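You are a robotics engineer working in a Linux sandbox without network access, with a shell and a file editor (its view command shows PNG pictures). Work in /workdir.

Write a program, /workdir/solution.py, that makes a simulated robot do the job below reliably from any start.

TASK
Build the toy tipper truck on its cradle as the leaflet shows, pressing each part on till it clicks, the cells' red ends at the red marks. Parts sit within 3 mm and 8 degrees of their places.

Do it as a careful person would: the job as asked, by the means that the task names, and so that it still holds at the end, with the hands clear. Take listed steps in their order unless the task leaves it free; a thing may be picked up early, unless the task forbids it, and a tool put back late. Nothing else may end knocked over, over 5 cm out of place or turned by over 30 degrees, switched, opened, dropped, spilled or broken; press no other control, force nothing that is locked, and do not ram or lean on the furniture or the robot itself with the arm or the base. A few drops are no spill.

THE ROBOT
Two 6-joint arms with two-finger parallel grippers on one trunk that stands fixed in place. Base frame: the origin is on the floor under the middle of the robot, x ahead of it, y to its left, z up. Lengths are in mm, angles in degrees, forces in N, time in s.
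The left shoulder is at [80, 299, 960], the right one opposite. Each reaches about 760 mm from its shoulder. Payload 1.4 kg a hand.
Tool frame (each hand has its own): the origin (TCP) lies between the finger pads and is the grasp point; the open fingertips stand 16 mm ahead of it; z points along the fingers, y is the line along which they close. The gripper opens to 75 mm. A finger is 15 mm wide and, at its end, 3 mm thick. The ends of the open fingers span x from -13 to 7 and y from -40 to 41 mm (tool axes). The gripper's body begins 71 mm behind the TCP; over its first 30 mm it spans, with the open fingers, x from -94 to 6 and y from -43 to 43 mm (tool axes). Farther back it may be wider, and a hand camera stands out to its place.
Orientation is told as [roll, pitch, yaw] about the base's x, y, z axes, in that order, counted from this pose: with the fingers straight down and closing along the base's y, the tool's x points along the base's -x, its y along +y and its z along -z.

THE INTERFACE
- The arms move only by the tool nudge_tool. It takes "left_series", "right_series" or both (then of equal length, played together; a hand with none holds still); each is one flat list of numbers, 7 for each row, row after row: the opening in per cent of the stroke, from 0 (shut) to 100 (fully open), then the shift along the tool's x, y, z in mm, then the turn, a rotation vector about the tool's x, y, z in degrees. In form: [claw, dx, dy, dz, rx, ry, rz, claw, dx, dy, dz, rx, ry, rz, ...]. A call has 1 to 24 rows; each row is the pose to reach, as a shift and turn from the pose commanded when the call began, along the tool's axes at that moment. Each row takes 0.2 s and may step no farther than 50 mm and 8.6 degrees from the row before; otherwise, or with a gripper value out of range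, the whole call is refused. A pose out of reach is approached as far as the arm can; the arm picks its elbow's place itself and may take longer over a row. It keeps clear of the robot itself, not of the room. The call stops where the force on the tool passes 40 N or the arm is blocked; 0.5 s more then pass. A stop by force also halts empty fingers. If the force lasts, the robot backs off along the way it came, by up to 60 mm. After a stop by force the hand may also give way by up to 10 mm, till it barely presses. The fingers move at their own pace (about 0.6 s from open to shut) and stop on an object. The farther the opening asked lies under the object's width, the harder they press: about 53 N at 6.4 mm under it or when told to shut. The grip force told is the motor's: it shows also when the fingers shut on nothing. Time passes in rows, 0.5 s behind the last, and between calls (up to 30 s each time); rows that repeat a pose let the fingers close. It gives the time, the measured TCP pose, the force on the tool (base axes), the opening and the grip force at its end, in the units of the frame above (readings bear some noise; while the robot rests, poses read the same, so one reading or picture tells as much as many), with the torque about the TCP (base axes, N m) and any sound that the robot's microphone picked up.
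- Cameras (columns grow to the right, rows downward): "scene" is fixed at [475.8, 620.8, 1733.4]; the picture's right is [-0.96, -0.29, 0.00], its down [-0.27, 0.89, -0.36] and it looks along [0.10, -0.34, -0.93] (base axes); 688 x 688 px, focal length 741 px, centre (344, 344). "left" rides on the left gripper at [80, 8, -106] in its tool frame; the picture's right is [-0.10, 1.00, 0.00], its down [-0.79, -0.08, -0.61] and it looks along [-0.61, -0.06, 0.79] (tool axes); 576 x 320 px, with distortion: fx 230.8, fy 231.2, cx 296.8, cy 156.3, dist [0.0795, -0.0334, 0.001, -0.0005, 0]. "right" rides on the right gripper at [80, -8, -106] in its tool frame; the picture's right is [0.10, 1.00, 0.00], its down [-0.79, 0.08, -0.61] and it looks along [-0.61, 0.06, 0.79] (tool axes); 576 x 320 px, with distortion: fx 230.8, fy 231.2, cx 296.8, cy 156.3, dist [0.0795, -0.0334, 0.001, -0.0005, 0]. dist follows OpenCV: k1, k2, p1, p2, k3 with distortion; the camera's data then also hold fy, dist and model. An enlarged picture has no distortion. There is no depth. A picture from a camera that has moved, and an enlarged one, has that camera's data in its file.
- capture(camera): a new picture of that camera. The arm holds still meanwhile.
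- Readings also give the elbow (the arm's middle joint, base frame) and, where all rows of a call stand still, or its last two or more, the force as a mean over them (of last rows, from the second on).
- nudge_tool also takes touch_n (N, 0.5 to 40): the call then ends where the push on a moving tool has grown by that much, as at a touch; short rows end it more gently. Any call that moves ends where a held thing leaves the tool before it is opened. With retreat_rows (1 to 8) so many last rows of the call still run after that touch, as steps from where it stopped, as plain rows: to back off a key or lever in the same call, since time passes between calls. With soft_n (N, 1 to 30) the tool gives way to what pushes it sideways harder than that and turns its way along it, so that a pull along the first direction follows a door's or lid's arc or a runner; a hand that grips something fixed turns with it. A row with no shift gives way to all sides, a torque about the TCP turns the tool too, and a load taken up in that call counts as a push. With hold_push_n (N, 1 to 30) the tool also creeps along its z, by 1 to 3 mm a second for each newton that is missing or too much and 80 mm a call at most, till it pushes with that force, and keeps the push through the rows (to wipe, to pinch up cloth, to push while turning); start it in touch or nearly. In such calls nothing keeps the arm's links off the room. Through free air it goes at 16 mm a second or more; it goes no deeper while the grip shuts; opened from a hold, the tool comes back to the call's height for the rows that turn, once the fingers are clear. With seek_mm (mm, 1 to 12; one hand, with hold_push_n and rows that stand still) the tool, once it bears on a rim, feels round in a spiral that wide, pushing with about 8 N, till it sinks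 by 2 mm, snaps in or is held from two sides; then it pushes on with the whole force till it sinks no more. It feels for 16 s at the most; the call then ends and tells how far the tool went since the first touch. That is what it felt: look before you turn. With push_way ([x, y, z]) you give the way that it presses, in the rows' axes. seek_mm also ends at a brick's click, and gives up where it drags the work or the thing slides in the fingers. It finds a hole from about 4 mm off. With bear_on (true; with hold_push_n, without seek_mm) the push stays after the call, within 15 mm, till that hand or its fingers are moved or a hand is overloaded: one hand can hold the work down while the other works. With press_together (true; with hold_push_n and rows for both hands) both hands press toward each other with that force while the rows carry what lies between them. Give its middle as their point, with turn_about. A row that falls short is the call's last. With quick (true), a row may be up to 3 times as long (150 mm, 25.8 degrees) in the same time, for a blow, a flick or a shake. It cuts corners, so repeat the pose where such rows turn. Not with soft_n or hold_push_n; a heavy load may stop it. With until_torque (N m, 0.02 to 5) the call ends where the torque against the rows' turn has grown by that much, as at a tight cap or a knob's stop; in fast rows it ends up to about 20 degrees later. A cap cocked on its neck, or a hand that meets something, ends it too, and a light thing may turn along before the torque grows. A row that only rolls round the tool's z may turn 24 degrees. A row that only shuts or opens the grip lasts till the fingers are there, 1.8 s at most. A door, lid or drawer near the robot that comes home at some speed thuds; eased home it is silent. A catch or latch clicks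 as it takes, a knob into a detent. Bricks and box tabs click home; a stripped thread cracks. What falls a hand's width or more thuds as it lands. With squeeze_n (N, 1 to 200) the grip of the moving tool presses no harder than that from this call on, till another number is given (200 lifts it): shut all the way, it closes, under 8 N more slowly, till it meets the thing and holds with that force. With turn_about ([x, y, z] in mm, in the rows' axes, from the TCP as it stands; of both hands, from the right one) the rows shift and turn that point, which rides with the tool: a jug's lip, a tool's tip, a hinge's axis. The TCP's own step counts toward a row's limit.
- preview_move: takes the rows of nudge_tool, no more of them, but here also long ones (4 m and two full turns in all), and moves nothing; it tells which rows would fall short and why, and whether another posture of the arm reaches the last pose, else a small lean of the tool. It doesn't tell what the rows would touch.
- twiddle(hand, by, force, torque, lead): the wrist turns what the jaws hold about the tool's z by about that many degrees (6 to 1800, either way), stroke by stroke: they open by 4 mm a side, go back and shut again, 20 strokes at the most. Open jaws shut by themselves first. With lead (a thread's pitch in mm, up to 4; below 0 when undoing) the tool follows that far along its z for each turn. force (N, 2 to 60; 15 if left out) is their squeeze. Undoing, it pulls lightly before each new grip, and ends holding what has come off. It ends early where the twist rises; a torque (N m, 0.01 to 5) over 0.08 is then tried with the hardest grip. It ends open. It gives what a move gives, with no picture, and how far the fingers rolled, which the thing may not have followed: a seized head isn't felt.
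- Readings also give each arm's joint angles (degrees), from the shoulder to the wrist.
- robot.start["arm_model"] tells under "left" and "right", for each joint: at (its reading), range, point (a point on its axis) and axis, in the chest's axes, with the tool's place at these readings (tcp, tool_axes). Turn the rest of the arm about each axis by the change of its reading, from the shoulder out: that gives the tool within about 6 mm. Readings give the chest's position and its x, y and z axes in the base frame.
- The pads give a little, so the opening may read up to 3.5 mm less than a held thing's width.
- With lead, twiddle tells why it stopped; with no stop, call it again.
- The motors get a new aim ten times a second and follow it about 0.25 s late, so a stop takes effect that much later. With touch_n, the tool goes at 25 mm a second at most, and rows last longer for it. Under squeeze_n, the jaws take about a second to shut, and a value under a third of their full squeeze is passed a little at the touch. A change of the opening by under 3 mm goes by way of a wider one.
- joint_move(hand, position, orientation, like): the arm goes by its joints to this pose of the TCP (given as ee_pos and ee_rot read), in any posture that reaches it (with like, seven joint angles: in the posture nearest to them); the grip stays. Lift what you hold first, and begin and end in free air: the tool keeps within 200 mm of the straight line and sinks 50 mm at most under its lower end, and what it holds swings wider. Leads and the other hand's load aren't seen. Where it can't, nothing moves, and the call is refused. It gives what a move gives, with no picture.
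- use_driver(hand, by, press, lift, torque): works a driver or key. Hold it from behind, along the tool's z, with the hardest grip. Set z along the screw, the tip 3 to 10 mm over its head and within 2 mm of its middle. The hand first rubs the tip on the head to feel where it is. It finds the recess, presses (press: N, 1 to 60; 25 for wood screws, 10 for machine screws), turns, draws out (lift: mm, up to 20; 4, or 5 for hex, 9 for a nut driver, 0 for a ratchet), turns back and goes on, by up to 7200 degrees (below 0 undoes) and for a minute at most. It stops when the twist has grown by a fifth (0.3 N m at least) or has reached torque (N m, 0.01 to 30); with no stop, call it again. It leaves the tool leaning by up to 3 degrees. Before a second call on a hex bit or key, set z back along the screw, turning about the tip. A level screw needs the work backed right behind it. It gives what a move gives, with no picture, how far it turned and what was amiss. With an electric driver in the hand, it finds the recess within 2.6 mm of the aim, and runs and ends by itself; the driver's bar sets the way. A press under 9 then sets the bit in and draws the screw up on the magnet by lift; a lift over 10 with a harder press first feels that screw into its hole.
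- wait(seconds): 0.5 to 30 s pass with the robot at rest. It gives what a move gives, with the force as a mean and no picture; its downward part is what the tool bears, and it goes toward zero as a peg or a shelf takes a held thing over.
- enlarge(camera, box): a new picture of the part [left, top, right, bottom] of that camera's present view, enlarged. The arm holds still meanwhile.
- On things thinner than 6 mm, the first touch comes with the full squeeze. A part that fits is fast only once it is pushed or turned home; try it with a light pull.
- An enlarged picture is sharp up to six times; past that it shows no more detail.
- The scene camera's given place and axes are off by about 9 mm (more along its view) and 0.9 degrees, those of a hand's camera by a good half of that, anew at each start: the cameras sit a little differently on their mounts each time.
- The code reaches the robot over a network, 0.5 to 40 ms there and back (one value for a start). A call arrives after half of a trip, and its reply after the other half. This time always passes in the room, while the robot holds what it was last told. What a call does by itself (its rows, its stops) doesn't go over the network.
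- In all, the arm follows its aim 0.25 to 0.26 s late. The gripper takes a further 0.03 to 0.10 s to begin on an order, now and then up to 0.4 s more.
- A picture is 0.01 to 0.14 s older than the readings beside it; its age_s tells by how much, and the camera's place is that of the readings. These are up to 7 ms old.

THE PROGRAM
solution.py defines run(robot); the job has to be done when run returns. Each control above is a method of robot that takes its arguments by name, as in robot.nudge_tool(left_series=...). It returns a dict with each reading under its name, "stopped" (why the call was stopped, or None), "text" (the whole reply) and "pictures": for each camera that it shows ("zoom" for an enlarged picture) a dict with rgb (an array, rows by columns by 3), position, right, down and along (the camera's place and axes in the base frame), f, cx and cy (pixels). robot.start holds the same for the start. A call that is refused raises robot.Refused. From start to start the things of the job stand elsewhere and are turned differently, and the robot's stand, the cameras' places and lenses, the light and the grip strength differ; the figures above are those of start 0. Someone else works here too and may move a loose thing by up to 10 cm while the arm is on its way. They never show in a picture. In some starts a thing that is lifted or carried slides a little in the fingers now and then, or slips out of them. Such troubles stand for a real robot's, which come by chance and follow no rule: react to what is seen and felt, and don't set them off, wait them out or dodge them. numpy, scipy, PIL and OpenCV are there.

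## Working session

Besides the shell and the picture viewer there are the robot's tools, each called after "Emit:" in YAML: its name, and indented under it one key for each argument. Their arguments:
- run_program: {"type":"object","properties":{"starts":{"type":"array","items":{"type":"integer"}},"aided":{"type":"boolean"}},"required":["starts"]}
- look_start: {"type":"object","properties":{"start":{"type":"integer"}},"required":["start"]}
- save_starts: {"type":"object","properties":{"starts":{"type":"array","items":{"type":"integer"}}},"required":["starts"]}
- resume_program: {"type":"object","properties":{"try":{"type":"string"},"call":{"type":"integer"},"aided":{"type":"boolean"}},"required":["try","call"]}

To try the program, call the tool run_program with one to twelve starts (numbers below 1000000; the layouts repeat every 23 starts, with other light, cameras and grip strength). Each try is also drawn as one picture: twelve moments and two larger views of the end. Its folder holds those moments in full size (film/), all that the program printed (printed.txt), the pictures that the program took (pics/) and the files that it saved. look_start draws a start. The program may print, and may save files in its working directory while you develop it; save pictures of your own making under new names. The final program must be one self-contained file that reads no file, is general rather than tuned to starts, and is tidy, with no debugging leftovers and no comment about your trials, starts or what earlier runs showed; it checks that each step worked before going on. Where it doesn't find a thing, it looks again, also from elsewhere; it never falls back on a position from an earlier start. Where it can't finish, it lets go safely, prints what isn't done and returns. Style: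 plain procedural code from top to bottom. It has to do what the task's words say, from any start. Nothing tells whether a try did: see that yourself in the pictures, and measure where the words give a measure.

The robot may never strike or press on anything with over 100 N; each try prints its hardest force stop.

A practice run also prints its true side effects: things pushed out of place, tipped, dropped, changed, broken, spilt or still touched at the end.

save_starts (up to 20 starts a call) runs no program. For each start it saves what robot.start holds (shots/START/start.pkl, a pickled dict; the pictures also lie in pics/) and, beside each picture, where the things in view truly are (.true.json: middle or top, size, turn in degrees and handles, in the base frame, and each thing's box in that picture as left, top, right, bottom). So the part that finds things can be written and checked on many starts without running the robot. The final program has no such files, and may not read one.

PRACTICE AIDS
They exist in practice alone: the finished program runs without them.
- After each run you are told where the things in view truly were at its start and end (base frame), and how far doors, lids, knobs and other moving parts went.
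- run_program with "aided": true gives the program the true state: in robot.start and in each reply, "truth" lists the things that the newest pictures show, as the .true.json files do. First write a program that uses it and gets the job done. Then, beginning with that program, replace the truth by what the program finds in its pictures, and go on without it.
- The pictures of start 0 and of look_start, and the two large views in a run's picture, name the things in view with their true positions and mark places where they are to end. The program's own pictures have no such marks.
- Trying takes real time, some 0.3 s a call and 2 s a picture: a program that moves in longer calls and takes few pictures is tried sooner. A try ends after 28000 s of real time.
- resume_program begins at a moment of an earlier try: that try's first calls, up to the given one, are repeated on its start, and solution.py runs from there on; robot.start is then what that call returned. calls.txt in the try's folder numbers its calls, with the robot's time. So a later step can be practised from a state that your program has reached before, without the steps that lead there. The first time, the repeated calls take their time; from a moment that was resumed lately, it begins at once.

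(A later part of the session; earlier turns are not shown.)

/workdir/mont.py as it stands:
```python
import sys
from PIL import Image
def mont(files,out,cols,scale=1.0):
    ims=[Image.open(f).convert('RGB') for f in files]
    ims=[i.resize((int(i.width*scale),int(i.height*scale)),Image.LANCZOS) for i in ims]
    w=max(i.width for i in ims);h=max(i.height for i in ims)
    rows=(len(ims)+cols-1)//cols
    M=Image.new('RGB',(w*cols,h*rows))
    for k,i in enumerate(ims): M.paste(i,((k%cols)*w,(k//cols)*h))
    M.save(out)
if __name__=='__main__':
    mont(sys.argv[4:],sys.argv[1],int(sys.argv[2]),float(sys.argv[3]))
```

```bash
cd /workdir && cat src/5_look.py src/6_plan.py
```

```text
# ---------------------------------------------------------------- looking with the hand's camera

BODY = box(-94, 8, -65, 65, -120, -60)


def joined(things):
    return shape([apply(thing.pose, solid) for thing in things for solid in KINDS[thing.name].form.solids])


def truck(job):
    return [thing for thing in job.things if thing.fitted]


def hand_view(job, points, leave_out=()):
    """An enlarged picture from the hand's camera that takes in these points, and what hides things in it."""
    lens, tool = job.robot.start["pictures"]["left"], tool_pose(job)
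    size = np.array(lens["rgb"].shape[1::-1])
    local = apply(inv(tool @ job.eye), points)
    pixels = ([lens["cx"], lens["cy"]] + 1.03 * lens["f"] * local[:, :2] / local[:, 2:].clip(20)).clip(0, size)
    half = size * np.clip(((np.ptp(pixels, axis=0) + 30) / size).max(), 0.3, 1) / 2
    middle = ((pixels.min(0) + pixels.max(0)) / 2).clip(half, size - half)
    frame = np.r_[middle - half, middle + half].round().astype(int).tolist()
    view = make_view(job.robot.enlarge(camera="left", box=frame)["pictures"]["zoom"])
    view.pose = tool @ job.eye
    if job.held:
        job.held.pose = tool @ job.in_hand
    view.things = [(thing, (KINDS[thing.name].form, thing.pose)) for thing in job.things]
    view.hand = (shape(finger_solids(job.width) + carriage_solids(job.width) + [BODY]), tool)
    return block(view, leave_out)


def block(view, leave_out):
    view.blockers = [view.hand] + [blocker for thing, blocker in view.things if all(thing is not t for t in leave_out)]
    return view


def calibrate_eye(job):
    """Find how the camera sits on the hand from how the fingers show in it."""
    sights = []
    for opening in (STROKE, 45, 22):
        jaws(job, opening)
        view = hand_view(job, apply(tool_pose(job), box(-10, 10, -opening / 2 - 8, opening / 2 + 8, -25, 22)))
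        view.pose, view.blockers = job.eye, []
        sights.append((shape(finger_solids(job.width)), view))
    result = fit(sights, np.eye(4), (7, 5, 7, 0.4, 0.4, 0.4))
    if result.share > 0.3:
        job.eye = inv(result.pose) @ job.eye
    return result.share > 0.3


def locate_hand(job, view):
    """Correct the arm's errors by how the cradle and the truck show in a view (a Kalman step)."""
    tool = tool_pose(job)
    pivot = shift(*tool[:3, 3])
    job.doubt += np.diag(np.r_[np.full(6, 0.1), np.zeros(12)] ** 2)
    rates = np.transpose([gap(tool, tool_pose(job, errors=job.errors + 0.01 * e)) / 0.01 for e in np.eye(18)])
    spread = np.linalg.cholesky(rates @ job.doubt @ rates.T)
    result = fit([(joined(truck(job)), block(view, truck(job)))], np.eye(4), spread, pivot)
    if result.share < 0.22:
        return False
    gain = job.doubt @ rates.T @ inv(spread).T
    job.errors = job.errors + gain @ result.state
    job.doubt -= gain @ (np.eye(6) - inv(result.information)) @ gain.T
    view.pose, view.hand = tool_pose(job) @ job.eye, (view.hand[0], tool_pose(job))
    if job.held:
        job.held.pose[:] = tool_pose(job) @ job.in_hand
    return True


def corners(things, margin=0):
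    """The corners of boxes round things."""
    return np.vstack([apply(t.pose, box(*np.c_[KINDS[t.name].low - margin, KINDS[t.name].high + margin].ravel()))
                      for t in things])


def locate_truck(job, view):
    """Correct the arm's errors, and follow the truck through the play that it has in the cradle."""
    if not locate_hand(job, view):
        raise Trouble("the truck doesn't show as it should")
    parts = truck(job)[1:]
    if parts:
        result = fit([(joined(parts), block(view, parts))], np.eye(4), (0.5, 0.5, 0, 0, 0, 0.3), parts[0].pose)
        for part in parts:
            part.pose[:] = result.pose @ part.pose


def locate(view, thing, spread, pivot=None):
    return fit([(KINDS[thing.name].form, block(view, [thing]))], thing.pose, spread, pivot)


def locate_held(job, view):
    """Find how the held thing lies between the fingers; it may have slid or turned there."""
    tool = tool_pose(job)
    askew = 10 if job.held.name == "beacon" else 1.5
    kept, slid = (locate(view, job.held, spread, tool @ shift(z=8))
                  for spread in ((0.6, 0.4, 0.6, 0.5, 0.8, 0.5), (4, 0.8, 4, askew, 9, askew)))
    result = slid if slid.share > kept.share + 0.08 else kept
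    if result.share < 0.22:
        raise Trouble(f"the {job.held.name} doesn't show in the fingers")
    job.held.pose[:] = result.pose
    job.in_hand = inv(tool) @ result.pose


def right_way_round(view, pose):
    """A wheel's pose, turned round if need be: its hole is darker than the face round it, its hub is lighter."""
    side = np.sign(apply(inv(pose), view.pose[:3, 3])[1])
    rings = (round_bar(1, (0, 0), *((8 * side, r) for r in radii)) for radii in ((0, 0.6, 1.2), (5, 7, 9, 10.5)))
    middle, face = (np.percentile(view.rgb[cells_of(view, project(view, apply(pose, ring)))][:, :2].mean(1), 15)
                    for ring in rings)
    return pose if (middle < 0.95 * face) == (side > 0) else pose @ turn(z=180)


# ---------------------------------------------------------------- keeping clear

FINGER_SKIN = np.vstack([skin(finger_solids(0)[:1], 3), skin(finger_solids(0)[1:2], 7), skin(carriage_solids(0)[:1], 14)])
BODY_SKIN = skin([BODY, box(-80, -10, -35, 35, -200, -120)], 16)
CAMERA_SKIN = skin([box(-13, 13, -13, 13, -27, 0)], 7)
TABLE = np.array([0, 0, 1, 0])
LEAFLET = np.array([0, -0.866, 0.5, 54])  # the plane that the leaflet leans behind


def hand_skin(job, width):
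    finger = FINGER_SKIN + [0, width / 2, 0]
    return np.vstack([finger, finger * [1, -1, 1], BODY_SKIN, apply(job.eye, CAMERA_SKIN)])


def clearance(tools, points, things, most=20, planes=(TABLE, LEAFLET)):
    """For each tool pose, how far points that ride on the tool keep from table, leaflet and things."""
    least = np.full(len(tools), float(most))
    for plane in planes:
        local = plane @ tools
        least = np.minimum(least, (local[:, :3] @ points.T).min(1) + local[:, 3])
    for thing in things:
        form = KINDS[thing.name].form
        middle = (form.corners.min(0) + form.corners.max(0)) / 2
        radius = length(form.corners - middle).max() + most
        poses = inv(thing.pose) @ tools
        centres = apply(inv(poses), [middle])[:, 0]
        pose, point = np.nonzero((centres ** 2).sum(1)[:, None] - 2 * centres @ points.T + (points ** 2).sum(1) < radius ** 2)
        local = np.einsum("nij,nj->ni", poses[pose, :3, :3], points[point]) + poses[pose, :3, 3]
        np.minimum.at(least, pose, distance(local, form, most))
    return least


def others(job, *things):
    return [thing for thing in job.things if all(thing is not t for t in things)]


def raised(job, joints, height):
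    """Joint angles that have the tool higher, and leaning more if they must."""
    for lean in (0, 6, 12, 20, 30):
        tool = tool_pose(job, joints)
        axis = np.cross(tool[:3, 3] - apply(job.base, job.arm.points[0]), [0, 0, 1])
        goal = shift(*tool[:3, 3] + [0, 0, height]) @ from_six(np.r_[0, 0, 0, lean * axis / length(axis)]) @ shift(*-tool[:3, 3]) @ tool
        higher, room = reach(job, goal, joints)
        if room > 1:
            return higher
    return joints - [0, height / 9, 0, 0, 0, 0]


def travel(job, goal):
    """Go to joint angles, by as low a way as keeps the hand and what it holds clear of everything."""
    points = hand_skin(job, job.width)
    if job.held:
        points = np.vstack([points, apply(job.in_hand, KINDS[job.held.name].skin)])
    heights = (0, 30, 60, 100, 150)
    ups, downs = ([raised(job, joints, h) if h else joints for h in heights] for joints in (job.joints, goal))
    ways = []
    for up, down in sorted(np.ndindex(5, 5), key=sum):
        corners = [job.joints, ups[up], downs[down], goal]
        legs = [np.linspace(a, b, int(length((b - a) * [10, 9, 7, 4, 4, 2]) / 18) + 2)[1:]
                for a, b in zip(corners, corners[1:]) if abs(a - b).max() > 0.01]
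        tools = tool_pose(job, np.vstack([job.joints] + legs))
        clear = clearance(tools, points, others(job, job.held))
        wanted = np.minimum(16, np.minimum(*(clear[k] - 3 + 0.2 * length((tools - tools[k])[:, :3, 3]) for k in (0, -1))))
        ways.append(((clear - wanted).min(), legs))
        if ways[-1][0] >= 0:
            break
    for leg in max(ways, key=lambda way: way[0])[1]:
        follow(job, np.vstack([leg[1:-1:2], leg[-1]]))
    jump(job, job.joints)


def approach(job, goal, offset):
    """Travel to a tool pose shifted by an offset, or by as much of it as the arm reaches."""
    travel(job, line(job, shift(*offset) @ goal, goal, None, 2)[0])


def hand_pose(anchor, azimuth, tilt, roll=0):
    """The tool pose that has the fingertips' lower corner at the anchor. The fingers lean from straight down
    by tilt toward the azimuth, and that plane is rolled about the azimuth's line."""
    return shift(*anchor) @ turn(z=azimuth) @ turn(x=roll) @ turn(y=180 - tilt) @ shift(-6.5, 0, -16)


def grips(name):
    """Ways to hold a kind of thing: the tool's poses in its frame, the widths between the pads and demerits.
    Those with a twist or a roll reach farthest and serve to fetch a thing nearer."""
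    def ways(width, anchors, azimuths, tilts, best, twist=0, roll=0, demerit=0.0):
        return [(turn(z=azimuth) @ hand_pose((-back, side, height), twist, tilt, roll), width,
                 demerit + abs(tilt - best) / 25 + (twist + roll) / 20 + k / 5)
                for k, (back, side, height) in enumerate(anchors) for azimuth in azimuths for tilt in tilts]

    if name == "chassis":
        found = (ways(54, [(50, 0, 8)], [180], range(10, 55, 4), 24)
                 + ways(54, [(10, 0, 6)], [0], range(0, 49, 4), 20, demerit=1))
    elif name == "axle":
        found = ways(30, [(6, 0, 8.5)], [0, 180], range(20, 53, 4), 28)
    elif name == "gearbox":
        found = (ways(26, [(-1, 0, 12.5), (3, 0, 12.5)], [180], range(0, 57, 4), 36)
                 + ways(26, [(6, 0, 12.5)], [0], range(0, 49, 4), 20))
    elif name == "cell":
        found = ways(14, [(5, 0, -3.5)], [0, 180], range(-12, 49, 4), 24)
    elif name == "cover":
        found = ways(54, [(6, 0, 9)], [0, 180], range(10, 59, 4), 30)
    elif name == "wheel":
        found = (ways(44, [(4, 0, -5), (0, 0, -5), (-3, 0, -5)], [90, -90], range(16, 57, 4), 30)
                 + ways(44, [(-5.5, 0, -5), (-8, 0, -5)], [90, -90], range(40, 57, 4), 40, demerit=0.6))
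    elif name == "cab":
        found = ways(52, [(4, 0, 30)], [180, 0], range(10, 67, 4), 34) + ways(52, [(16, 0, 30)], [180], range(50, 67, 2), 34)
    elif name == "bed":
        found = (ways(58, [(0, 0, 14), (20, 0, 16), (40, 0, 22)], [180], range(10, 63, 4), 34)
                 + ways(3, [(39, 27.5, 33)], [180], range(40, 69, 2), 40, demerit=1))
        for twist in (0, 12, 24):
            found += ways(3, [(6, -59.5, 33)], [90], range(40, 69, 2), 40, twist=twist, demerit=1)
    else:
        found = ways(16, [(3, 0, 4)], range(-45, 46, 15), range(12, 53, 4), 28)
        for roll, back, height in ((0, 2, 7), (18, 1, 7), (30, 0, 8.5)):
            found += ways(16, [(back, 0, height)], [-0.8 * roll], range(48, 61), 28, roll=roll)
    return [np.array(column) for column in zip(*found)]


def squared(grip):
    """A grip as it is once the pads have turned flat faces square to themselves."""
    pad, across = apply(grip, [3, 0, 10]), grip[:3, 1]
    return shift(*pad) @ from_six(np.r_[0, 0, 0, np.degrees(np.cross(across, across.round()))]) @ shift(*-pad) @ grip


def rate(job, thing, tools, widths, spare, way=DOWN, force=0):
    """A mark in mm for how well the hand can hold a thing at these tool poses, having come along a way."""
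    joints, room = reach(job, tools)
    for k in np.flatnonzero(room > 0) if force else ():
        pushing = joints[k] + push_lead(job, joints[k], force * way)
        room[k] = min(room[k], (pushing - job.arm.limits[0]).min(), (job.arm.limits[1] - pushing).min())
    before, room_before = reach(job, shift(*-18 * way) @ tools, joints)
    elbow = np.minimum(joints, before)[:, 2]  # a nearly straight arm moves coarsely
    marks = np.min([room, room_before + 3, (elbow - 21) / 8], 0).clip(max=8)
    for width in set(widths):
        points = hand_skin(job, min(width + spare, STROKE))
        for back in (0, 14):
            some = np.flatnonzero((widths == width) & (marks > -4))
            clear = clearance(shift(*-back * way) @ tools[some], points, others(job, thing), 8)
            marks[some] = np.minimum(marks[some], clear)
    return marks


def merit(*marks):
    """One figure for several marks: the least counts most, and little is gained past 3 mm."""
    return np.minimum(np.min(np.broadcast_arrays(*marks), 0), 3) + 0.05 * sum(marks)


def seat_pose(seat, offset=np.eye(4)):
    """Where a part is to be; an offset is taken about its origin, along the axes of what it sits on."""
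    return seat.on.pose @ shift(*seat.place) @ offset @ seat.turned


def rate_seats(job, thing, seats, poses, widths):
    """A mark for each seat and each grip."""
    return np.array([rate(job, thing, seat_pose(seat) @ poses, widths, 3, seat.way, seat.most) for seat in seats])


def resting_places(job, thing):
    """Free places to set a thing down: the holders of its kind, or spots on the table where parts lay."""
    obstacles = others(job, thing)
    if KINDS[thing.name].rest:
        places = [other.home @ turn(z=angle) for other in job.things if other.name == thing.name for angle in (0, 180)]
        obstacles = [other for other in obstacles if other.name != "holder"]
    else:
        spots = [other.home[:2, 3] for other in job.things[1:] if not KINDS[other.name].rest and other.name != "holder"]
        spots.sort(key=lambda spot: length(spot - apply(job.base, job.arm.points[0])[:2]))
        places = [shift(*spot) @ turn(z=angle) for spot in spots[:4] for angle in range(0, 360, 12)]
    places = np.array(places)
    free = clearance(places, KINDS[thing.name].skin, obstacles, 12, [LEAFLET])
    return places[free >= free.max() - 3]


def staging(job, thing, seats, poses, widths):
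    """For each of these grips, the merit and the pose of the best place to set the thing down,
    from where it can be taken anew for a seat."""
    next_poses, next_widths, demerits = grips(thing.name)
    seated = rate_seats(job, thing, seats, next_poses, next_widths).max(0)
    places = resting_places(job, thing)
    again = np.max([merit(rate(job, thing, places @ next_poses[k], next_widths[[k] * len(places)], 12), seated[k])
                    - demerits[k] for k in np.argsort(demerits - merit(seated))[:4]], 0)
    places, again = (values[np.argsort(-again)[:240 // len(poses)]] for values in (places, again))
    merits = np.array([again + merit(rate(job, thing, places @ pose, np.full(len(places), width), 12))
                       for pose, width in zip(poses, widths)])
    return merits.max(1), places[merits.argmax(1)]


def choose_grip(job, thing, seats):
    """The best grip for a thing where it lies, its width, and whether it also serves at a seat."""
    poses, widths, demerits = grips(thing.name)
    here = rate(job, thing, thing.pose @ poses, widths, 12)
    seated = rate_seats(job, thing, seats, poses, widths).max(0)
    direct = merit(here, seated) - demerits
    best = direct.argmax()
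    if min(here[best], seated[best]) > 0.5 and direct[best] > (merit(8, seated) - demerits).max() - 2:
        return poses[best], widths[best], True
    if here.max() < -2:
        raise Trouble(f"the hand can't get at the {thing.name}")
    some = np.flatnonzero(here > min(here.max() - 0.7, 3))
    some = some[::len(some) // 12 + 1]
    best = some[(merit(here[some]) - 0.5 * demerits[some] + staging(job, thing, seats, poses[some], widths[some])[0]).argmax()]
    return poses[best], widths[best], False
```

```bash
cd /workdir && cat src/8_job.py dev/x1.py dev/x3.py dev/r.py
```

```text
# ---------------------------------------------------------------- handling the parts

TRIES = 24
FORCES = (3, 6, 10, 14, 19)
ASIDE = np.array([(0, 0), (1.2, 0), (-1.2, 0), (0, 1.2), (0, -1.2), (2.5, 0), (-2.5, 0)])


def seat(on, place, depth, angle=0, spin=0, way=DOWN, tight=0, most=19, entry=((np.eye(4), (0, 0, 0)),)):
    """depth: how far the part goes in along its way; tight: how much of that it goes only when pressed;
    most: the greatest force; entry: the offsets from the seat that the part passes, and the forces there."""
    return SimpleNamespace(on=on, place=place, depth=depth, turned=turn(y=spin, z=angle), way=np.array(way, float),
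                           tight=tight, most=most, entry=entry)


def seats_for(job, name):
    """The free seats for a kind of part, as the leaflet shows them."""
    on = {thing.name: thing for thing in truck(job)}
    chassis = on.get("chassis")
    low_end_first = [(shift(-3, 0, 4) @ turn(y=8), (0, 0, -1)), (shift(1, 0, 3) @ turn(y=8), (2, 0, -2)),
                     (shift(1, 0, 3) @ turn(y=8), (5, 0, -2)), (np.eye(4), (4, 0, -3))]
    seats = dict(
        chassis=[seat(on["cradle"], (0, 0, 40), 7, most=6)],
        axle=[seat(chassis, (60, 0, 3), 10, angle, entry=[(shift(0.7), (0, 0, 0))]) for angle in (0, 180)],
        gearbox=[seat(chassis, (-62, 0, 3), 10)],
        cell=[seat(chassis, (10.5, y, 16), 7, angle, entry=low_end_first) for y, angle in ((-10.6, 0), (10.6, 180))],
        cover=[seat(chassis, (10.5, 0, 7), 10, angle, entry=[(shift(0.7), (0, 0, 0))]) for angle in (0, 180)],
        wheel=[seat(chassis, (x, 37 * side, 10), 10, 90 + 90 * side, spin, (0, -side, 0), tight=8, most=14)
               for x in (60, -62) for side, spin in ((-1, 0), (1, 0), (1, -7), (1, -14))],
        cab=[seat(chassis, (66, 0, 18), 7)],
        bed=[seat(chassis, (-30, 0, 28), 7)],
        beacon=[seat(on.get("cab"), (-5, 0, 50), 6, 125)])[name]
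    return [s for s in seats if all(length((seat_pose(s) - t.pose)[:3, 3]) > 5 for t in truck(job) if t.name == name)]


def find(job, thing):
    """Look at a loose thing with the hand's camera and tell how far it lies from where it was thought to be."""
    view = hand_view(job, corners([thing], 14))
    result = locate(view, thing, (6, 6, 2.5, 0.8, 0.8, 4 * (KINDS[thing.name].period > 1)))
    if result.share < 0.33:
        thing.lost = True
        raise Trouble(f"the {thing.name} isn't where it was")
    pose = right_way_round(view, result.pose) if thing.name == "wheel" else result.pose
    moved, thing.pose = gap(pose, thing.pose), pose
    return max(length(moved[:3]), length(moved[3:]))


def pick(job, thing, grip, width):
    """Take a thing up. Gives False where it lies so far off that the grip has to be chosen anew."""
    height = corners([thing])[:, 2].max() - apply(thing.pose @ grip, [6.5, 0, 16])[2]
    jaws(job, min(width + 16, STROKE))
    travel(job, raised(job, line(job, thing.pose @ grip, thing.pose @ grip, None, 1)[0], height + 22))
    if find(job, thing) > 14:
        return False
    follow(job, line(job, shift(z=height + 14) @ thing.pose @ grip, thing.pose @ grip, job.joints, 6)[:1])
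    for _ in range(3):
        settle(job, thing.pose @ grip, DOWN, 1.5, 1.5)
        if find(job, thing) > 14:
            raise Trouble(f"the {thing.name} was moved")
        if length(gap(thing.pose @ grip, tool_pose(job))[:3]) < 2.6:
            break
    jaws(job, 0, squeeze_n=50)
    if not width - 4 < job.width < width + 3 or job.width < 0.6:
        raise Trouble(f"the fingers didn't close on the {thing.name}")
    if not thing.taken:
        thing.home, thing.taken = thing.pose.copy(), True
    off = from_six(to_six(inv(tool_pose(job)) @ thing.pose @ grip) * [1, 0, 1, 0, 1, 0])
    job.in_hand = off @ inv(grip if thing.name == "beacon" else squared(grip))
    job.held, job.held_width = thing, job.width
    follow(job, [raised(job, job.joints, 25)])
    locate_held(job, hand_view(job, corners([thing], 8) + [0, 0, 25]))
    return True


def let_go(job, spare):
    """Ease off, open the fingers by so much, or less where they have no room, and lift the hand away."""
    while spare > 5 and clearance(tool_pose(job)[None], hand_skin(job, job.width + spare), others(job, job.held))[0] < 1.5:
        spare -= 2
    send(job, [job.joints])
    job.held = None
    jaws(job, job.width + spare)
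    follow(job, [raised(job, job.joints, height) for height in (10, 20, 30, 40)])


def press(job, goal, lead, force):
    joints = reach(job, goal, job.joints)[0]
    send(job, [joints + lead + push_lead(job, joints, np.array(force, float))], touching=True)


def go_in(job, start, goal, lead):
    send(job, line(job, start, goal, job.joints, 4) + lead, touching=True)


def set_down(job, place):
    thing = job.held
    approach(job, place @ inv(job.in_hand), -27 * DOWN)
    locate_held(job, hand_view(job, apply(tool_pose(job) @ job.in_hand @ inv(thing.pose), corners([thing], 8))))
    goal = place @ inv(job.in_hand)
    lead = settle(job, shift(z=9) @ goal, DOWN, 1.2, 3.5)
    go_in(job, shift(z=9) @ goal, goal, lead)
    press(job, goal, lead, 2 * DOWN)
    thing.pose = place.copy()
    let_go(job, 14)


def offer(job, seat, aside):
    """Bring the held part to just before its seat, by eye. Gives that tool pose and the lead that met it."""
    def before(distance):
        return shift(*aside - seat.way * (seat.depth + distance)) @ seat_pose(seat, seat.entry[0][0]) @ inv(job.in_hand)

    if length(gap(before(5), tool_pose(job))[:3]) > 16:
        approach(job, before(5), -7 * seat.way - 9 * DOWN)
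        locate_truck(job, hand_view(job, corners(truck(job))))
    lead = None
    for allowed in (0, 1.1, 1.4, 1.8, 99):
        near = corners([job.held], 8)
        view = hand_view(job, np.vstack([near, apply(seat_pose(seat) @ inv(job.held.pose), near)]))
        locate_held(job, view)
        locate_truck(job, block(view, []))
        miss = gap(before(5), tool_pose(job))
        if length(np.cross(miss[:3], seat.way)) < allowed and length(miss[3:]) < 2 * allowed:
            break
        lead = settle(job, before(5), seat.way, 0.8, 3.5)
    return before(5), lead


def press_home(job, seat, misses):
    """Put the held part in its seat and press, harder and harder, till it clicks.
    After misses it aims a little aside, mostly along the line of sight, where the eye judges worst."""
    sight = (seat_pose(seat) @ inv(job.in_hand) @ job.eye - seat_pose(seat))[:3, 3]
    across = np.cross(sight, seat.way) / length(np.cross(sight, seat.way))
    aside = ASIDE[misses] @ np.array([np.cross(seat.way, across), across])
    start, lead = offer(job, seat, aside)
    goals = [shift(*aside) @ seat_pose(seat, offset) @ inv(job.in_hand) for offset, _ in seat.entry]
    job.clicked = False
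    go_in(job, start, shift(*-seat.tight * seat.way) @ goals[0], lead)
    for goal, (_, force) in zip(goals, seat.entry):
        if any(force):
            press(job, goal, lead, force)
    for force in FORCES:
        miss = gap(goals[-1], tool_pose(job))[:3]
        astray = seat.tight and length(np.cross(miss, seat.way)) > 2.2 + 0.15 * force
        if job.clicked or force > seat.most or astray or (force > 6 and miss @ seat.way > seat.depth + 1):
            break
        press(job, shift(*-seat.way * max(miss @ seat.way - 1.5, 0)) @ goals[-1], lead, force * (seat.way + 0.1 * DOWN))


def how_far_out(job, seat):
    """How far the held part, as the picture shows it, stands off its seat."""
    tool = tool_pose(job)
    view = hand_view(job, corners([job.held], 25))
    seen = fit([(joined(truck(job)), block(view, truck(job)))], np.eye(4), (4, 4, 4, 1.2, 1.2, 1.2), shift(*tool[:3, 3]))
    return length((job.held.pose - seen.pose @ seat_pose(seat))[:3, 3])


def poke(job, thing):
    """Press on the top of a part that lies in its seat, with the shut fingertips."""
    place = apply(thing.pose, [0, 0, KINDS[thing.name].high[2]])
    tools = np.array([hand_pose(place, azimuth, tilt) for azimuth in range(90, 181, 30) for tilt in range(20, 60, 10)])
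    goal = tools[(rate(job, thing, tools, np.zeros(len(tools)), 0, DOWN, 19) + 3 * length(tools[:, :2, 2]) * -1).argmax()]
    jaws(job, 0)
    approach(job, goal, -24 * DOWN)
    lead = settle(job, shift(z=7) @ goal, DOWN, 1.5, 3.5)
    go_in(job, shift(z=7) @ goal, goal, lead)
    for force in FORCES:
        if not job.clicked:
            press(job, goal, lead, force * DOWN)
    let_go(job, 0)


def sits(job, thing, seat):
    """Whether a look shows the part in its seat. Its pose becomes the one that is seen."""
    jaws(job, STROKE)
    thing.pose = seat_pose(seat)
    locate_truck(job, hand_view(job, corners(truck(job) + [thing])))
    thing.pose = seat_pose(seat)
    result = locate(hand_view(job, corners([thing], 15)), thing, (3, 3, 3, 3, 3, 3))
    off = gap(result.pose, thing.pose)
    thing.pose = result.pose
    return result.share > 0.25 and length(off[:3]) < 2.5 and length(off[3:]) < (2.5 if thing.name == "chassis" else 8)


def recover(job):
    """After trouble: free the hand and lift it."""
    if not job.held:
        job.opening = min(job.width + 10, STROKE)
        send(job, [job.joints])
    follow(job, [raised(job, job.joints, height) for height in (15, 30, 45)])
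    jump(job, job.joints)


def mount(job, thing):
    """Fit one part to the truck, with as many tries as it takes, within reason."""
    final, misses, troubled = False, 0, False
    for _ in range(TRIES):
        try:
            if troubled:
                troubled = False
                recover(job)
            if thing.lost:
                survey(job)
            seats = seats_for(job, thing.name)
            if not job.held:
                grip, width, final = choose_grip(job, thing, seats)
                misses = 0
                if not pick(job, thing, grip, width):
                    continue
            held = inv(job.in_hand)[None], np.array([job.held_width])
            marks = rate_seats(job, thing, seats, *held)[:, 0]
            if not final or marks.max() < -1.5 or misses >= len(ASIDE):
                set_down(job, staging(job, thing, seats, *held)[1][0])
                continue
            seat = seats[marks.argmax()]
            press_home(job, seat, misses)
            if not job.clicked and how_far_out(job, seat) > 3:
                misses += 1
                glide(job, shift(*-seat.way * (seat.depth + 10)) @ seat_pose(seat) @ inv(job.in_hand))
                continue
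            let_go(job, 10)
            if not job.clicked and sits(job, thing, seat):
                if thing.name == "chassis":
                    thing.fitted = True
                    return True
                poke(job, thing)
            if job.clicked:
                thing.pose, thing.fitted = seat_pose(seat), True
                return True
        except Trouble as trouble:
            print(f"{thing.name}: {trouble}")
            troubled = True
    return False


def new_thing(name,pose,fitted=False): return SimpleNamespace(name=name,pose=pose,home=pose.copy(),fitted=fitted,taken=False,lost=False)
def survey(job):
    if hasattr(job,'eye') and job.things: travel(job,solve(job.arm,shift(150,520,1000)@turn(z=60)@turn(y=180),job.joints)[0])
    T=[true_pose(t) for t in job.robot.capture(camera='scene')['truth'] if t['name'].split()[-1] in KINDS]
    if not job.things:
        job.things=[new_thing('cradle',np.eye(4),True)]+[new_thing(n,p) for n,p in T]
        for t in list(job.things):
            t.pose[2,3]=KINDS[t.name].rest;t.home=t.pose.copy()
            if KINDS[t.name].rest: job.things.append(new_thing('holder',shift(*t.pose[:2,3])))
    for t in job.things:
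        if t.lost:
            c=[p for n,p in T if n==t.name and all(length((p-o.pose)[:3,3])>6 for o in job.things if o is not t and o.name==n)]
            t.pose=min(c,key=lambda p:length((p-t.pose)[:3,3]));t.lost=False;print('  refound',t.name,to_six(t.pose))
        if t.name=='beacon' and not t.fitted: d=t.pose[:3,3]-apply(job.base,job.arm.points[0]);t.pose=shift(*t.pose[:3,3])@turn(z=np.degrees(np.arctan2(d[1],d[0])))
def begin(robot):
    robot=Proxy(robot);arm=make_arm(robot.start,'left')
    job=SimpleNamespace(robot=robot,arm=arm,base=inv(WB0),errors=np.zeros(18),opening=STROKE,held=None,in_hand=None,things=[],clicked=False,
        doubt=np.diag(np.r_[[1,1.5,1.5,1.5,1.5,1.5],[10,10,10,.3,.3,1],[2,2,2,.5,.5,.5]]**2))
    take_readings(job,robot.start);job.command=job.joints
    lens=robot.start['pictures']['left'];job.eye=inv(forward(arm,job.joints)[0])@from_axes(*(lens[k] for k in("position","right","down","along")))
    r=robot.start;R=shift(*r['right_ee_pos'])@turn(*r['right_ee_rot'])@turn(y=180);d=to_six(inv(R)@shift(260,-250,1020)@turn(y=180))
    robot.nudge_tool(right_series=[float(x) for k in range(1,8) for x in [100,*d*k/7]])
    jump(job,solve(arm,shift(150,520,1000)@turn(z=60)@turn(y=180),job.joints)[0])
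    survey(job)
    travel(job,reach(job,hand_pose((20,0,140),90,40))[0]);print('eye',calibrate_eye(job),job.eye[:3,3])
    for p in (hand_pose((0,-10,95),110,25),hand_pose((-30,0,100),180,35),hand_pose((40,-30,90),75,40)):
        q,room=reach(job,p);travel(job,q)
        locate_hand(job,hand_view(job,KINDS['cradle'].form.corners))
    return job
def part(job,n,k=0): return [t for t in job.things if t.name==n][k]
def traced(name,after):
    f=globals()[name]
    def g(job,*a,**k):
        n=DEV.calls;t=time.time();r=f(job,*a,**k);s=after(job,r,DEV.calls-n,*a)
        if s: print(f' {name}[{DEV.calls}]',s,f'{time.time()-t:.0f}s' if time.time()-t>8 else '')
        return r
    globals()[name]=g
def gdesc(G):
    z=G[:3,2];y=G[:3,1];az=np.degrees(np.arctan2(-y[0],y[1]));return f'N {apply(G,[6.5,0,16])} az {az:.0f} tilt {np.degrees(np.arctan2(z[0]*np.cos(np.radians(az))+z[1]*np.sin(np.radians(az)),-z[2])):.0f}'
traced('choose_grip',lambda job,r,n,t,s:f'{t.name} at {t.pose[:3,3]} h {heading(t.pose):.0f}: {gdesc(r[0])} final {r[2]}')
traced('pick',lambda job,r,n,t,G,w:f'{r} width {job.width} '+(f'in hand {to_six(job.in_hand@G)}' if r else ''))
traced('set_down',lambda job,r,n,p:f'{p[:3,3]} h {heading(p):.0f}')
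traced('offer',lambda job,r,n,s,a:f'{n} calls aside {a} miss {gap(r[0],tool_pose(job))} q {job.joints}')
traced('press',lambda job,r,n,g,l,f:DEV.verbose and f'F {np.array(f)} off {-gap(g,tool_pose(job))} read {job.force}')
traced("press_home",lambda job,r,n,s,m:f'clicked {job.clicked} read {job.force}')
traced('how_far_out',lambda job,r,n,s:f'{r:.1f}')
traced('poke',lambda job,r,n,s:f'clicked {job.clicked}')
traced('sits',lambda job,r,n,t,s:f'{r} {gap(t.pose,seat_pose(s))}')
def true_rel(job,name):
    DEV.calls+=1;T=[(true_pose(t),t['tilt']) for t in job.robot.r.capture(camera='scene').get('truth',[]) if t['name'].split()[-1] in KINDS]
    c=[(p,k) for (n,p),k in T if n=='chassis']
    if c: print('  TRUE chassis',to_six(c[0][0])[[0,1,2,5]],c[0][1],[(n,str(to_six(inv(c[0][0])@p)[[0,1,2,5]]),k) for (n,p),k in T if n==name and p[2,3]>35])
ORDER=['chassis','axle','gearbox','cell','cover','wheel','cab','bed','beacon']
def build(job,names=ORDER):
    for name in names:
        for k,t in enumerate([t for t in job.things if t.name==name]):
            if not t.fitted:
                ok=mount(job,t);true_rel(job,name);checkpoint(job,f'{name}{k}')
                if not ok: print('FAILED',name);return
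traced('go_in',lambda job,r,n,s,g,l:f'off {-gap(g,tool_pose(job))} lead {l}')
def run(robot):
    global TRIES
    TRIES=6
    job=restore(robot,'024_start0/ck_cab0.pkl');take_readings(job,robot.start)
    build(job)
```

Emit:
resume_program:
  try: "024_start0"
  call: 535
  aided: true

```text
start 0: the program ran to its end; ended at 1049 s after 113 calls; force stops 0; side effects: tk beacon on the floor; picture: runs/026_start0/film.png
truly, at the start (base frame, mm): truck chassis middle [546.0, 263.0, 765.0], turned -135.0 degrees; drive gearbox middle [512.0, 330.0, 759.0], turned -40.0 degrees; front axle middle [423.0, 254.0, 755.0], turned -51.0 degrees; truck wheel middle [439.0, 73.0, 776.0], turned -135.0 degrees; truck wheel middle [382.0, 17.0, 776.0], turned -135.0 degrees; truck wheel middle [482.0, 30.0, 776.0], turned -135.0 degrees; truck wheel middle [425.0, -26.0, 776.0], turned -135.0 degrees; pen cell middle [365.0, 169.0, 761.0], turned -135.0 degrees; pen cell middle [393.0, 142.0, 761.0], turned -135.0 degrees; battery cover middle [600.0, 417.0, 758.0], turned -133.0 degrees; truck cab middle [681.0, 368.0, 776.0], turned -128.0 degrees; roof beacon middle [770.0, 439.0, 756.0], turned -136.0 degrees; tipper bed middle [786.0, 354.0, 769.0], turned -135.0 degrees
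truly, at the end (base frame, mm): truck chassis middle [598.0, 175.0, 805.0], turned -135.0 degrees; drive gearbox middle [636.0, 213.0, 804.0], turned -134.0 degrees; front axle middle [558.0, 134.0, 798.0], turned 45.0 degrees; truck wheel middle [617.0, 247.0, 799.0], turned -134.0 degrees; truck wheel middle [532.0, 161.0, 798.0], turned -135.0 degrees; truck wheel middle [584.0, 108.0, 798.0], turned -135.0 degrees; truck wheel middle [671.0, 195.0, 799.0], turned -134.0 degrees; battery cover middle [593.0, 169.0, 805.0], turned -135.0 degrees; truck cab middle [554.0, 131.0, 834.0], turned -134.0 degrees; roof beacon middle [-43.0, 166.0, 8.0], turned 141.0 degrees; tipper bed middle [622.0, 198.0, 837.0], turned -134.0 degrees
 n 149 d [-0.2 -0.  -0.1  0.   0.   0.1] 0.5s
  o242 locate_truck share 0.87 n 149 d [-0.  -0.1 -0.   0.  -0.   0.1] 0.3s
  o243 locate share 0.61 n 281 d [-0.   0.   0.2  0.   0.1 -0. ] 0.7s
  o244 locate share 0.62 n 281 d [-0.   0.1  0.2  0.   0.2 -0.1] 1.0s
  o245 locate_hand share 0.85 n 155 d [ 1.5  1.  -0.8 -0.  -0.  -0.1] 0.5s
  o246 locate_truck share 0.87 n 155 d [ 0.  -0.  -0.   0.  -0.   0.1] 0.3s
  o247 locate share 0.64 n 349 d [ 0.   0.  -0.1  0.  -0.1  0. ] 0.7s
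  o248 locate share 0.65 n 351 d [ 0.8  0.1  0.1 -0.1 -0.   0.1] 1.0s
  o249 locate_hand share 0.90 n 176 d [-0.3 -0.3  0.2 -0.   0.   0.1] 0.4s
  o250 locate_truck share 0.90 n 177 d [-0.  -0.1 -0.   0.  -0.   0.1] 0.3s
 offer[599] 11 calls aside [0. 0. 0.] miss [-0.  -0.3  0.1 -0.3  0.1 -0.1] q [ 18.1  60.6  45.7  52.4 127.2  57.6] 41s
 go_in[600] off [-0.1  1.3  1.3  0.5  0.1  0.1] lead [ 0.1  0.7  0.3 -0.3  0.4  0.3] 
  [601] heard: snap
 press[601] F [ 0.   0.  -3.3] off [ 0.2  0.4 -0.8  0.4  0.1 -0.1] read [ 0.1 -0.   5.9] 
 press_home[601] clicked True read [ 0.1 -0.   5.9] 47s
  TRUE chassis [-0.4 -1.6 40.   0. ] 0 [('bed', '[-30.2   0.7  24.8   1. ]', 0)]
== CK bed0 call 605 clock 982.2 real 333
 choose_grip[605] beacon at [-305.6  -66.6    0. ] h 146: N [-1.   0.2  7. ] az -14 tilt 57 final False 
  o251 locate share 0.69 n 71 d [-3.4  2.7  1.2  0.   0.2  0. ] 0.8s
beacon: the hand can't reach there
 choose_grip[613] beacon at [-309.   -63.9    1.2] h 146: N [0.  0.  8.5] az -24 tilt 59 final False 
  o252 locate share 0.88 n 73 d [ 1.2  0.7  0.   0.1  0.3 -0. ] 0.7s
  o253 locate share 0.69 n 70 d [-0.1  1.3 -0.6  0.   0.1  0. ] 0.8s
  o254 locate share 0.56 n 86 d [ 0.8  0.1 -0.4  0.3 -0.1 -0.1] 0.5s
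  o255 locate share 0.77 n 85 d [ 1.8 -1.7 -0.2  3.2  2.2 -4.2] 0.7s
 pick[625] True width 14.9 in hand [ 3.6 -0.5 -0.4  1.2 -5.   1.2] 23s
  o256 locate share 0.61 n 82 d [ 0.  -0.1 -0.4 -0.   0.1 -0. ] 0.6s
  o257 locate share 0.73 n 82 d [ 0.5 -0.2 -0.6 -0.9  1.7 -1. ] 1.0s
  [631] heard: thud | stopped in row 3 (left hand): the held thing left the tool; the commanded pose is now the measured one
beacon: the beacon left the fingers
  [632] heard: thud
  refound beacon [ 462.3 -448.4 -747.9    0.     0.   -84. ]
beacon: the hand can't get at the beacon
beacon: the hand can't get at the beacon
beacon: the hand can't get at the beacon
beacon: the hand can't get at the beacon
  TRUE chassis [-0.4 -1.6 40.   0. ] 0 []
== CK beacon0 call 648 clock 1048.9 real 415
FAILED beacon
```

```bash
cd /workdir && cat runs/026_start0/printed.txt | grep -v '^  o' | cut -c1-220; ls runs/026_start0/ | head -80; cat m.sh; cat dev/wrap.py
```

```text
 choose_grip[535] bed at [-256.8    4.8    0. ] h 0: N [59.5 -6.  33. ] az 102 tilt 62 final False 
 pick[561] True width 1.9 in hand [  4.3  -1.3   6.8 -10.6   0.1  -4.9] 60s
 go_in[571] off [-0.7  0.   0.2  0.1  0.4  0.1] lead [ 0.1  0.6  0.2 -1.   0.2  0.1] 
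 press[572] F [ 0.  0. -2.] off [-0.7 -0.4 -0.4 -0.1  0.3  0.3] read [-0.  -0.4  2.6] 
 set_down[575] [ -45.7 -181.9    0. ] h 12 31s
 choose_grip[575] bed at [ -45.7 -181.9    0. ] h 12: N [ 0.  0. 14.] az 180 tilt 42 final True 
 pick[588] True width 57.6 in hand [-1.6  0.1  0.5  0.  -0.   0.2] 21s
 offer[599] 11 calls aside [0. 0. 0.] miss [-0.  -0.3  0.1 -0.3  0.1 -0.1] q [ 18.1  60.6  45.7  52.4 127.2  57.6] 41s
 go_in[600] off [-0.1  1.3  1.3  0.5  0.1  0.1] lead [ 0.1  0.7  0.3 -0.3  0.4  0.3] 
  [601] heard: snap
 press[601] F [ 0.   0.  -3.3] off [ 0.2  0.4 -0.8  0.4  0.1 -0.1] read [ 0.1 -0.   5.9] 
 press_home[601] clicked True read [ 0.1 -0.   5.9] 47s
  TRUE chassis [-0.4 -1.6 40.   0. ] 0 [('bed', '[-30.2   0.7  24.8   1. ]', 0)]
== CK bed0 call 605 clock 982.2 real 333
 choose_grip[605] beacon at [-305.6  -66.6    0. ] h 146: N [-1.   0.2  7. ] az -14 tilt 57 final False 
beacon: the hand can't reach there
 choose_grip[613] beacon at [-309.   -63.9    1.2] h 146: N [0.  0.  8.5] az -24 tilt 59 final False 
 pick[625] True width 14.9 in hand [ 3.6 -0.5 -0.4  1.2 -5.   1.2] 23s
  [631] heard: thud | stopped in row 3 (left hand): the held thing left the tool; the commanded pose is now the measured one
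beacon: the beacon left the fingers
  [632] heard: thud
  refound beacon [ 462.3 -448.4 -747.9    0.     0.   -84. ]
beacon: the hand can't get at the beacon
beacon: the hand can't get at the beacon
beacon: the hand can't get at the beacon
beacon: the hand can't get at the beacon
  TRUE chassis [-0.4 -1.6 40.   0. ] 0 []
== CK beacon0 call 648 clock 1048.9 real 415
FAILED beacon
calls.txt
ck_beacon0.pkl
ck_bed0.pkl
film
film.png
o225.jpg
o226.jpg
o227.jpg
o228.jpg
o229.jpg
o230.jpg
o231.jpg
o232.jpg
o233.jpg
o234.jpg
o235.jpg
o236.jpg
o237.jpg
o238.jpg
o239.jpg
o240.jpg
o241.jpg
o242.jpg
o243.jpg
o244.jpg
o245.jpg
o246.jpg
o247.jpg
o248.jpg
o249.jpg
o250.jpg
o251.jpg
o252.jpg
o253.jpg
o254.jpg
o255.jpg
o256.jpg
o257.jpg
pics
printed.txt
solution.py
#!/bin/bash
# m.sh RUN cols scale files...
r=$1;c=$2;s=$3;shift 3;fs=();for f in "$@"; do fs+=($(ls /workdir/runs/$r/$f*)); done
python3 /workdir/mont.py /workdir/v/a.png $c $s "${fs[@]}"
import pickle,time,os,copy
np.set_printoptions(suppress=True,precision=1,linewidth=220)
WB0=shift(601,175.8,748)@turn(z=-135)
DEV=SimpleNamespace(calls=0,pics=0,job=None,overlays=True,verbose=True,last=None,t0=time.time(),truth=None,log=[])
class Proxy:
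    def __init__(s,r): s.r=r;s.start=r.start;s.Refused=r.Refused
    def __getattr__(s,n):
        def f(**k):
            DEV.calls+=1;o=getattr(s.r,n)(**k)
            if 'truth' in o: DEV.truth=o['truth']
            t=[l for l in o['text'].split('\n') if not l.startswith(('left_','right_','clock','chest','left joints','right joints','truth','stops so far'))]
            if n not in('enlarge','capture') and (t or o['stopped']): print(f'  [{DEV.calls}]',(' | '.join(t) or o['stopped'])[:400])
            return o
        return f
def overlay(view,items,name,gamma=.7):
    im=(255*(view.rgb/255.)**gamma).astype(np.uint8)
    for form,pose in items:
        p,a=visible_edges(form,pose,view)
        if len(p)<5: continue
        px,an=image_edges(view,apply(pose,p),a@pose[:3,:3].T);n,m,ap=match_edges(view,px,an)
        for q,ok in zip(px,(abs(m)<1)&(ap<2.5)):
            x,y=int(q[0]),int(q[1]);im[y:y+2,x:x+2]=(0,255,0) if ok else (255,0,255)
    cv2.putText(im,name,(4,14),0,.5,(255,255,0),1);cv2.imwrite(name.split()[0]+'.jpg',im[...,::-1])
_fit=fit
def fit(sights,pose,spread,pivot=None):
    import sys
    t=time.time();r=_fit(sights,pose,spread,pivot);who=sys._getframe(1).f_code.co_name
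    if who!='detect':
        DEV.pics+=1;d=gap(r.pose@inv(pose)@(pose if pivot is None else pivot),pose if pivot is None else pivot)
        if DEV.verbose: print(f'  o{DEV.pics:03d} {who} share {r.share:.2f} n {r.count} d {d} {time.time()-t:.1f}s')
        if DEV.overlays: overlay(sights[-1][1],[(sights[-1][0],r.pose)],f'o{DEV.pics:03d} {who} {r.share:.2f}')
    return r
def true_pose(t):
    n=t['name'].split()[-1];K=KINDS[n]
    p=shift(*apply(inv(WB0),t['centre']))@turn(z=t['yaw']+135)@shift(*-(K.low+K.high)/2)
    return n,p
def show_truth(job,*names):
    DEV.calls+=1;T=job.robot.r.capture(camera='scene').get('truth',[])
    for t in T:
        if t['name'].split()[-1] not in KINDS: continue
        n,p=true_pose(t)
        if n in names: print('  TRUE',n,p[:3,3],wrap(t['yaw']+135),'tilt',t['tilt'])
def snap(job,name,pt=None,w=115):
    c=job.robot.start['pictures']['scene'];d=apply(WB0,tool_pose(job)[:3,3] if pt is None else pt)-c['position']
    x,y=c['cx']+c['f']*(d@c['right'])/(d@c['along']),c['cy']+c['f']*(d@c['down'])/(d@c['along'])
    cv2.imwrite(name+'.jpg',job.robot.enlarge(camera='scene',box=[int(x-w/2),int(y-w/2),int(x+w/2),int(y+w/2)])['pictures']['zoom']['rgb'][...,::-1])
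def checkpoint(job,name):
    r=job.robot;job.robot=None;pickle.dump((job,r.start,DEV.calls,DEV.pics),open(f'ck_{name}.pkl','wb'));job.robot=r
    print(f'== CK {name} call {DEV.calls} clock {job.reply["clock"]} real {time.time()-DEV.t0:.0f}')
def restore(robot,path):
    job,start,DEV.calls,DEV.pics=pickle.load(open('/workdir/runs/'+path,'rb'));job.robot=Proxy(robot);job.robot.start=start
    return job
def aided_things(T):
    out=[SimpleNamespace(name='cradle',pose=np.eye(4),fitted=True)]
    for t in T:
        if t['name'].split()[-1] not in KINDS: continue
        n,p=true_pose(t);p[2,3]=KINDS[n].rest;out.append(SimpleNamespace(name=n,pose=p,fitted=False))
    return out
```

View /workdir/runs/026_start0/film.png

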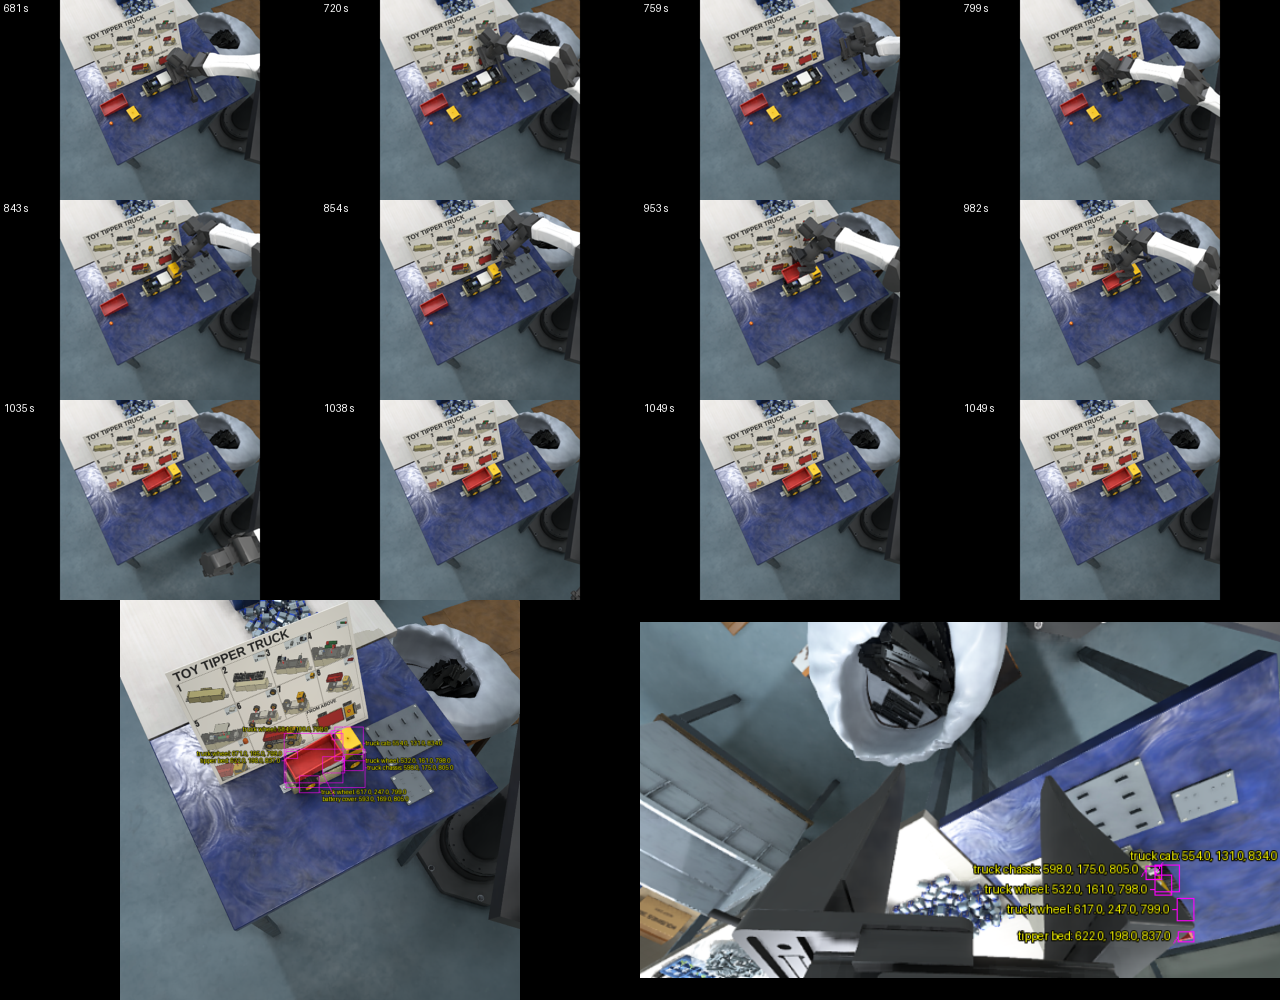

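```bash
cd /workdir && sed -n '605,640p' runs/026_start0/calls.txt | cut -c1-200; ./m.sh 026_start0 3 0.7 o251 o252 o253 o255 o256 o257
```

```text
605 982.2 s capture
606 985.4 s nudge_tool
607 987.2 s nudge_tool
608 990.5 s nudge_tool
609 991.3 s joint_move
610 991.3 s enlarge
611 993.6 s nudge_tool
612 994.8 s nudge_tool
613 995.5 s joint_move
614 997.9 s nudge_tool
615 999.5 s nudge_tool
616 1000.3 s joint_move
617 1000.3 s enlarge
618 1002.1 s nudge_tool
619 1004.3 s nudge_tool
620 1006.4 s nudge_tool
621 1008.6 s nudge_tool
622 1008.6 s enlarge
623 1010.6 s nudge_tool
624 1011.5 s nudge_tool
625 1011.5 s enlarge
626 1018.9 s nudge_tool
627 1021.6 s nudge_tool
628 1023.8 s nudge_tool
629 1024.5 s joint_move
630 1024.5 s enlarge
631 1027.3 s nudge_tool
632 1028.3 s nudge_tool
633 1029.4 s nudge_tool
634 1030.2 s joint_move
635 1034.8 s nudge_tool
636 1037.3 s nudge_tool
637 1038.1 s joint_move
638 1038.1 s capture
639 1039.3 s nudge_tool
640 1040.7 s nudge_tool
```

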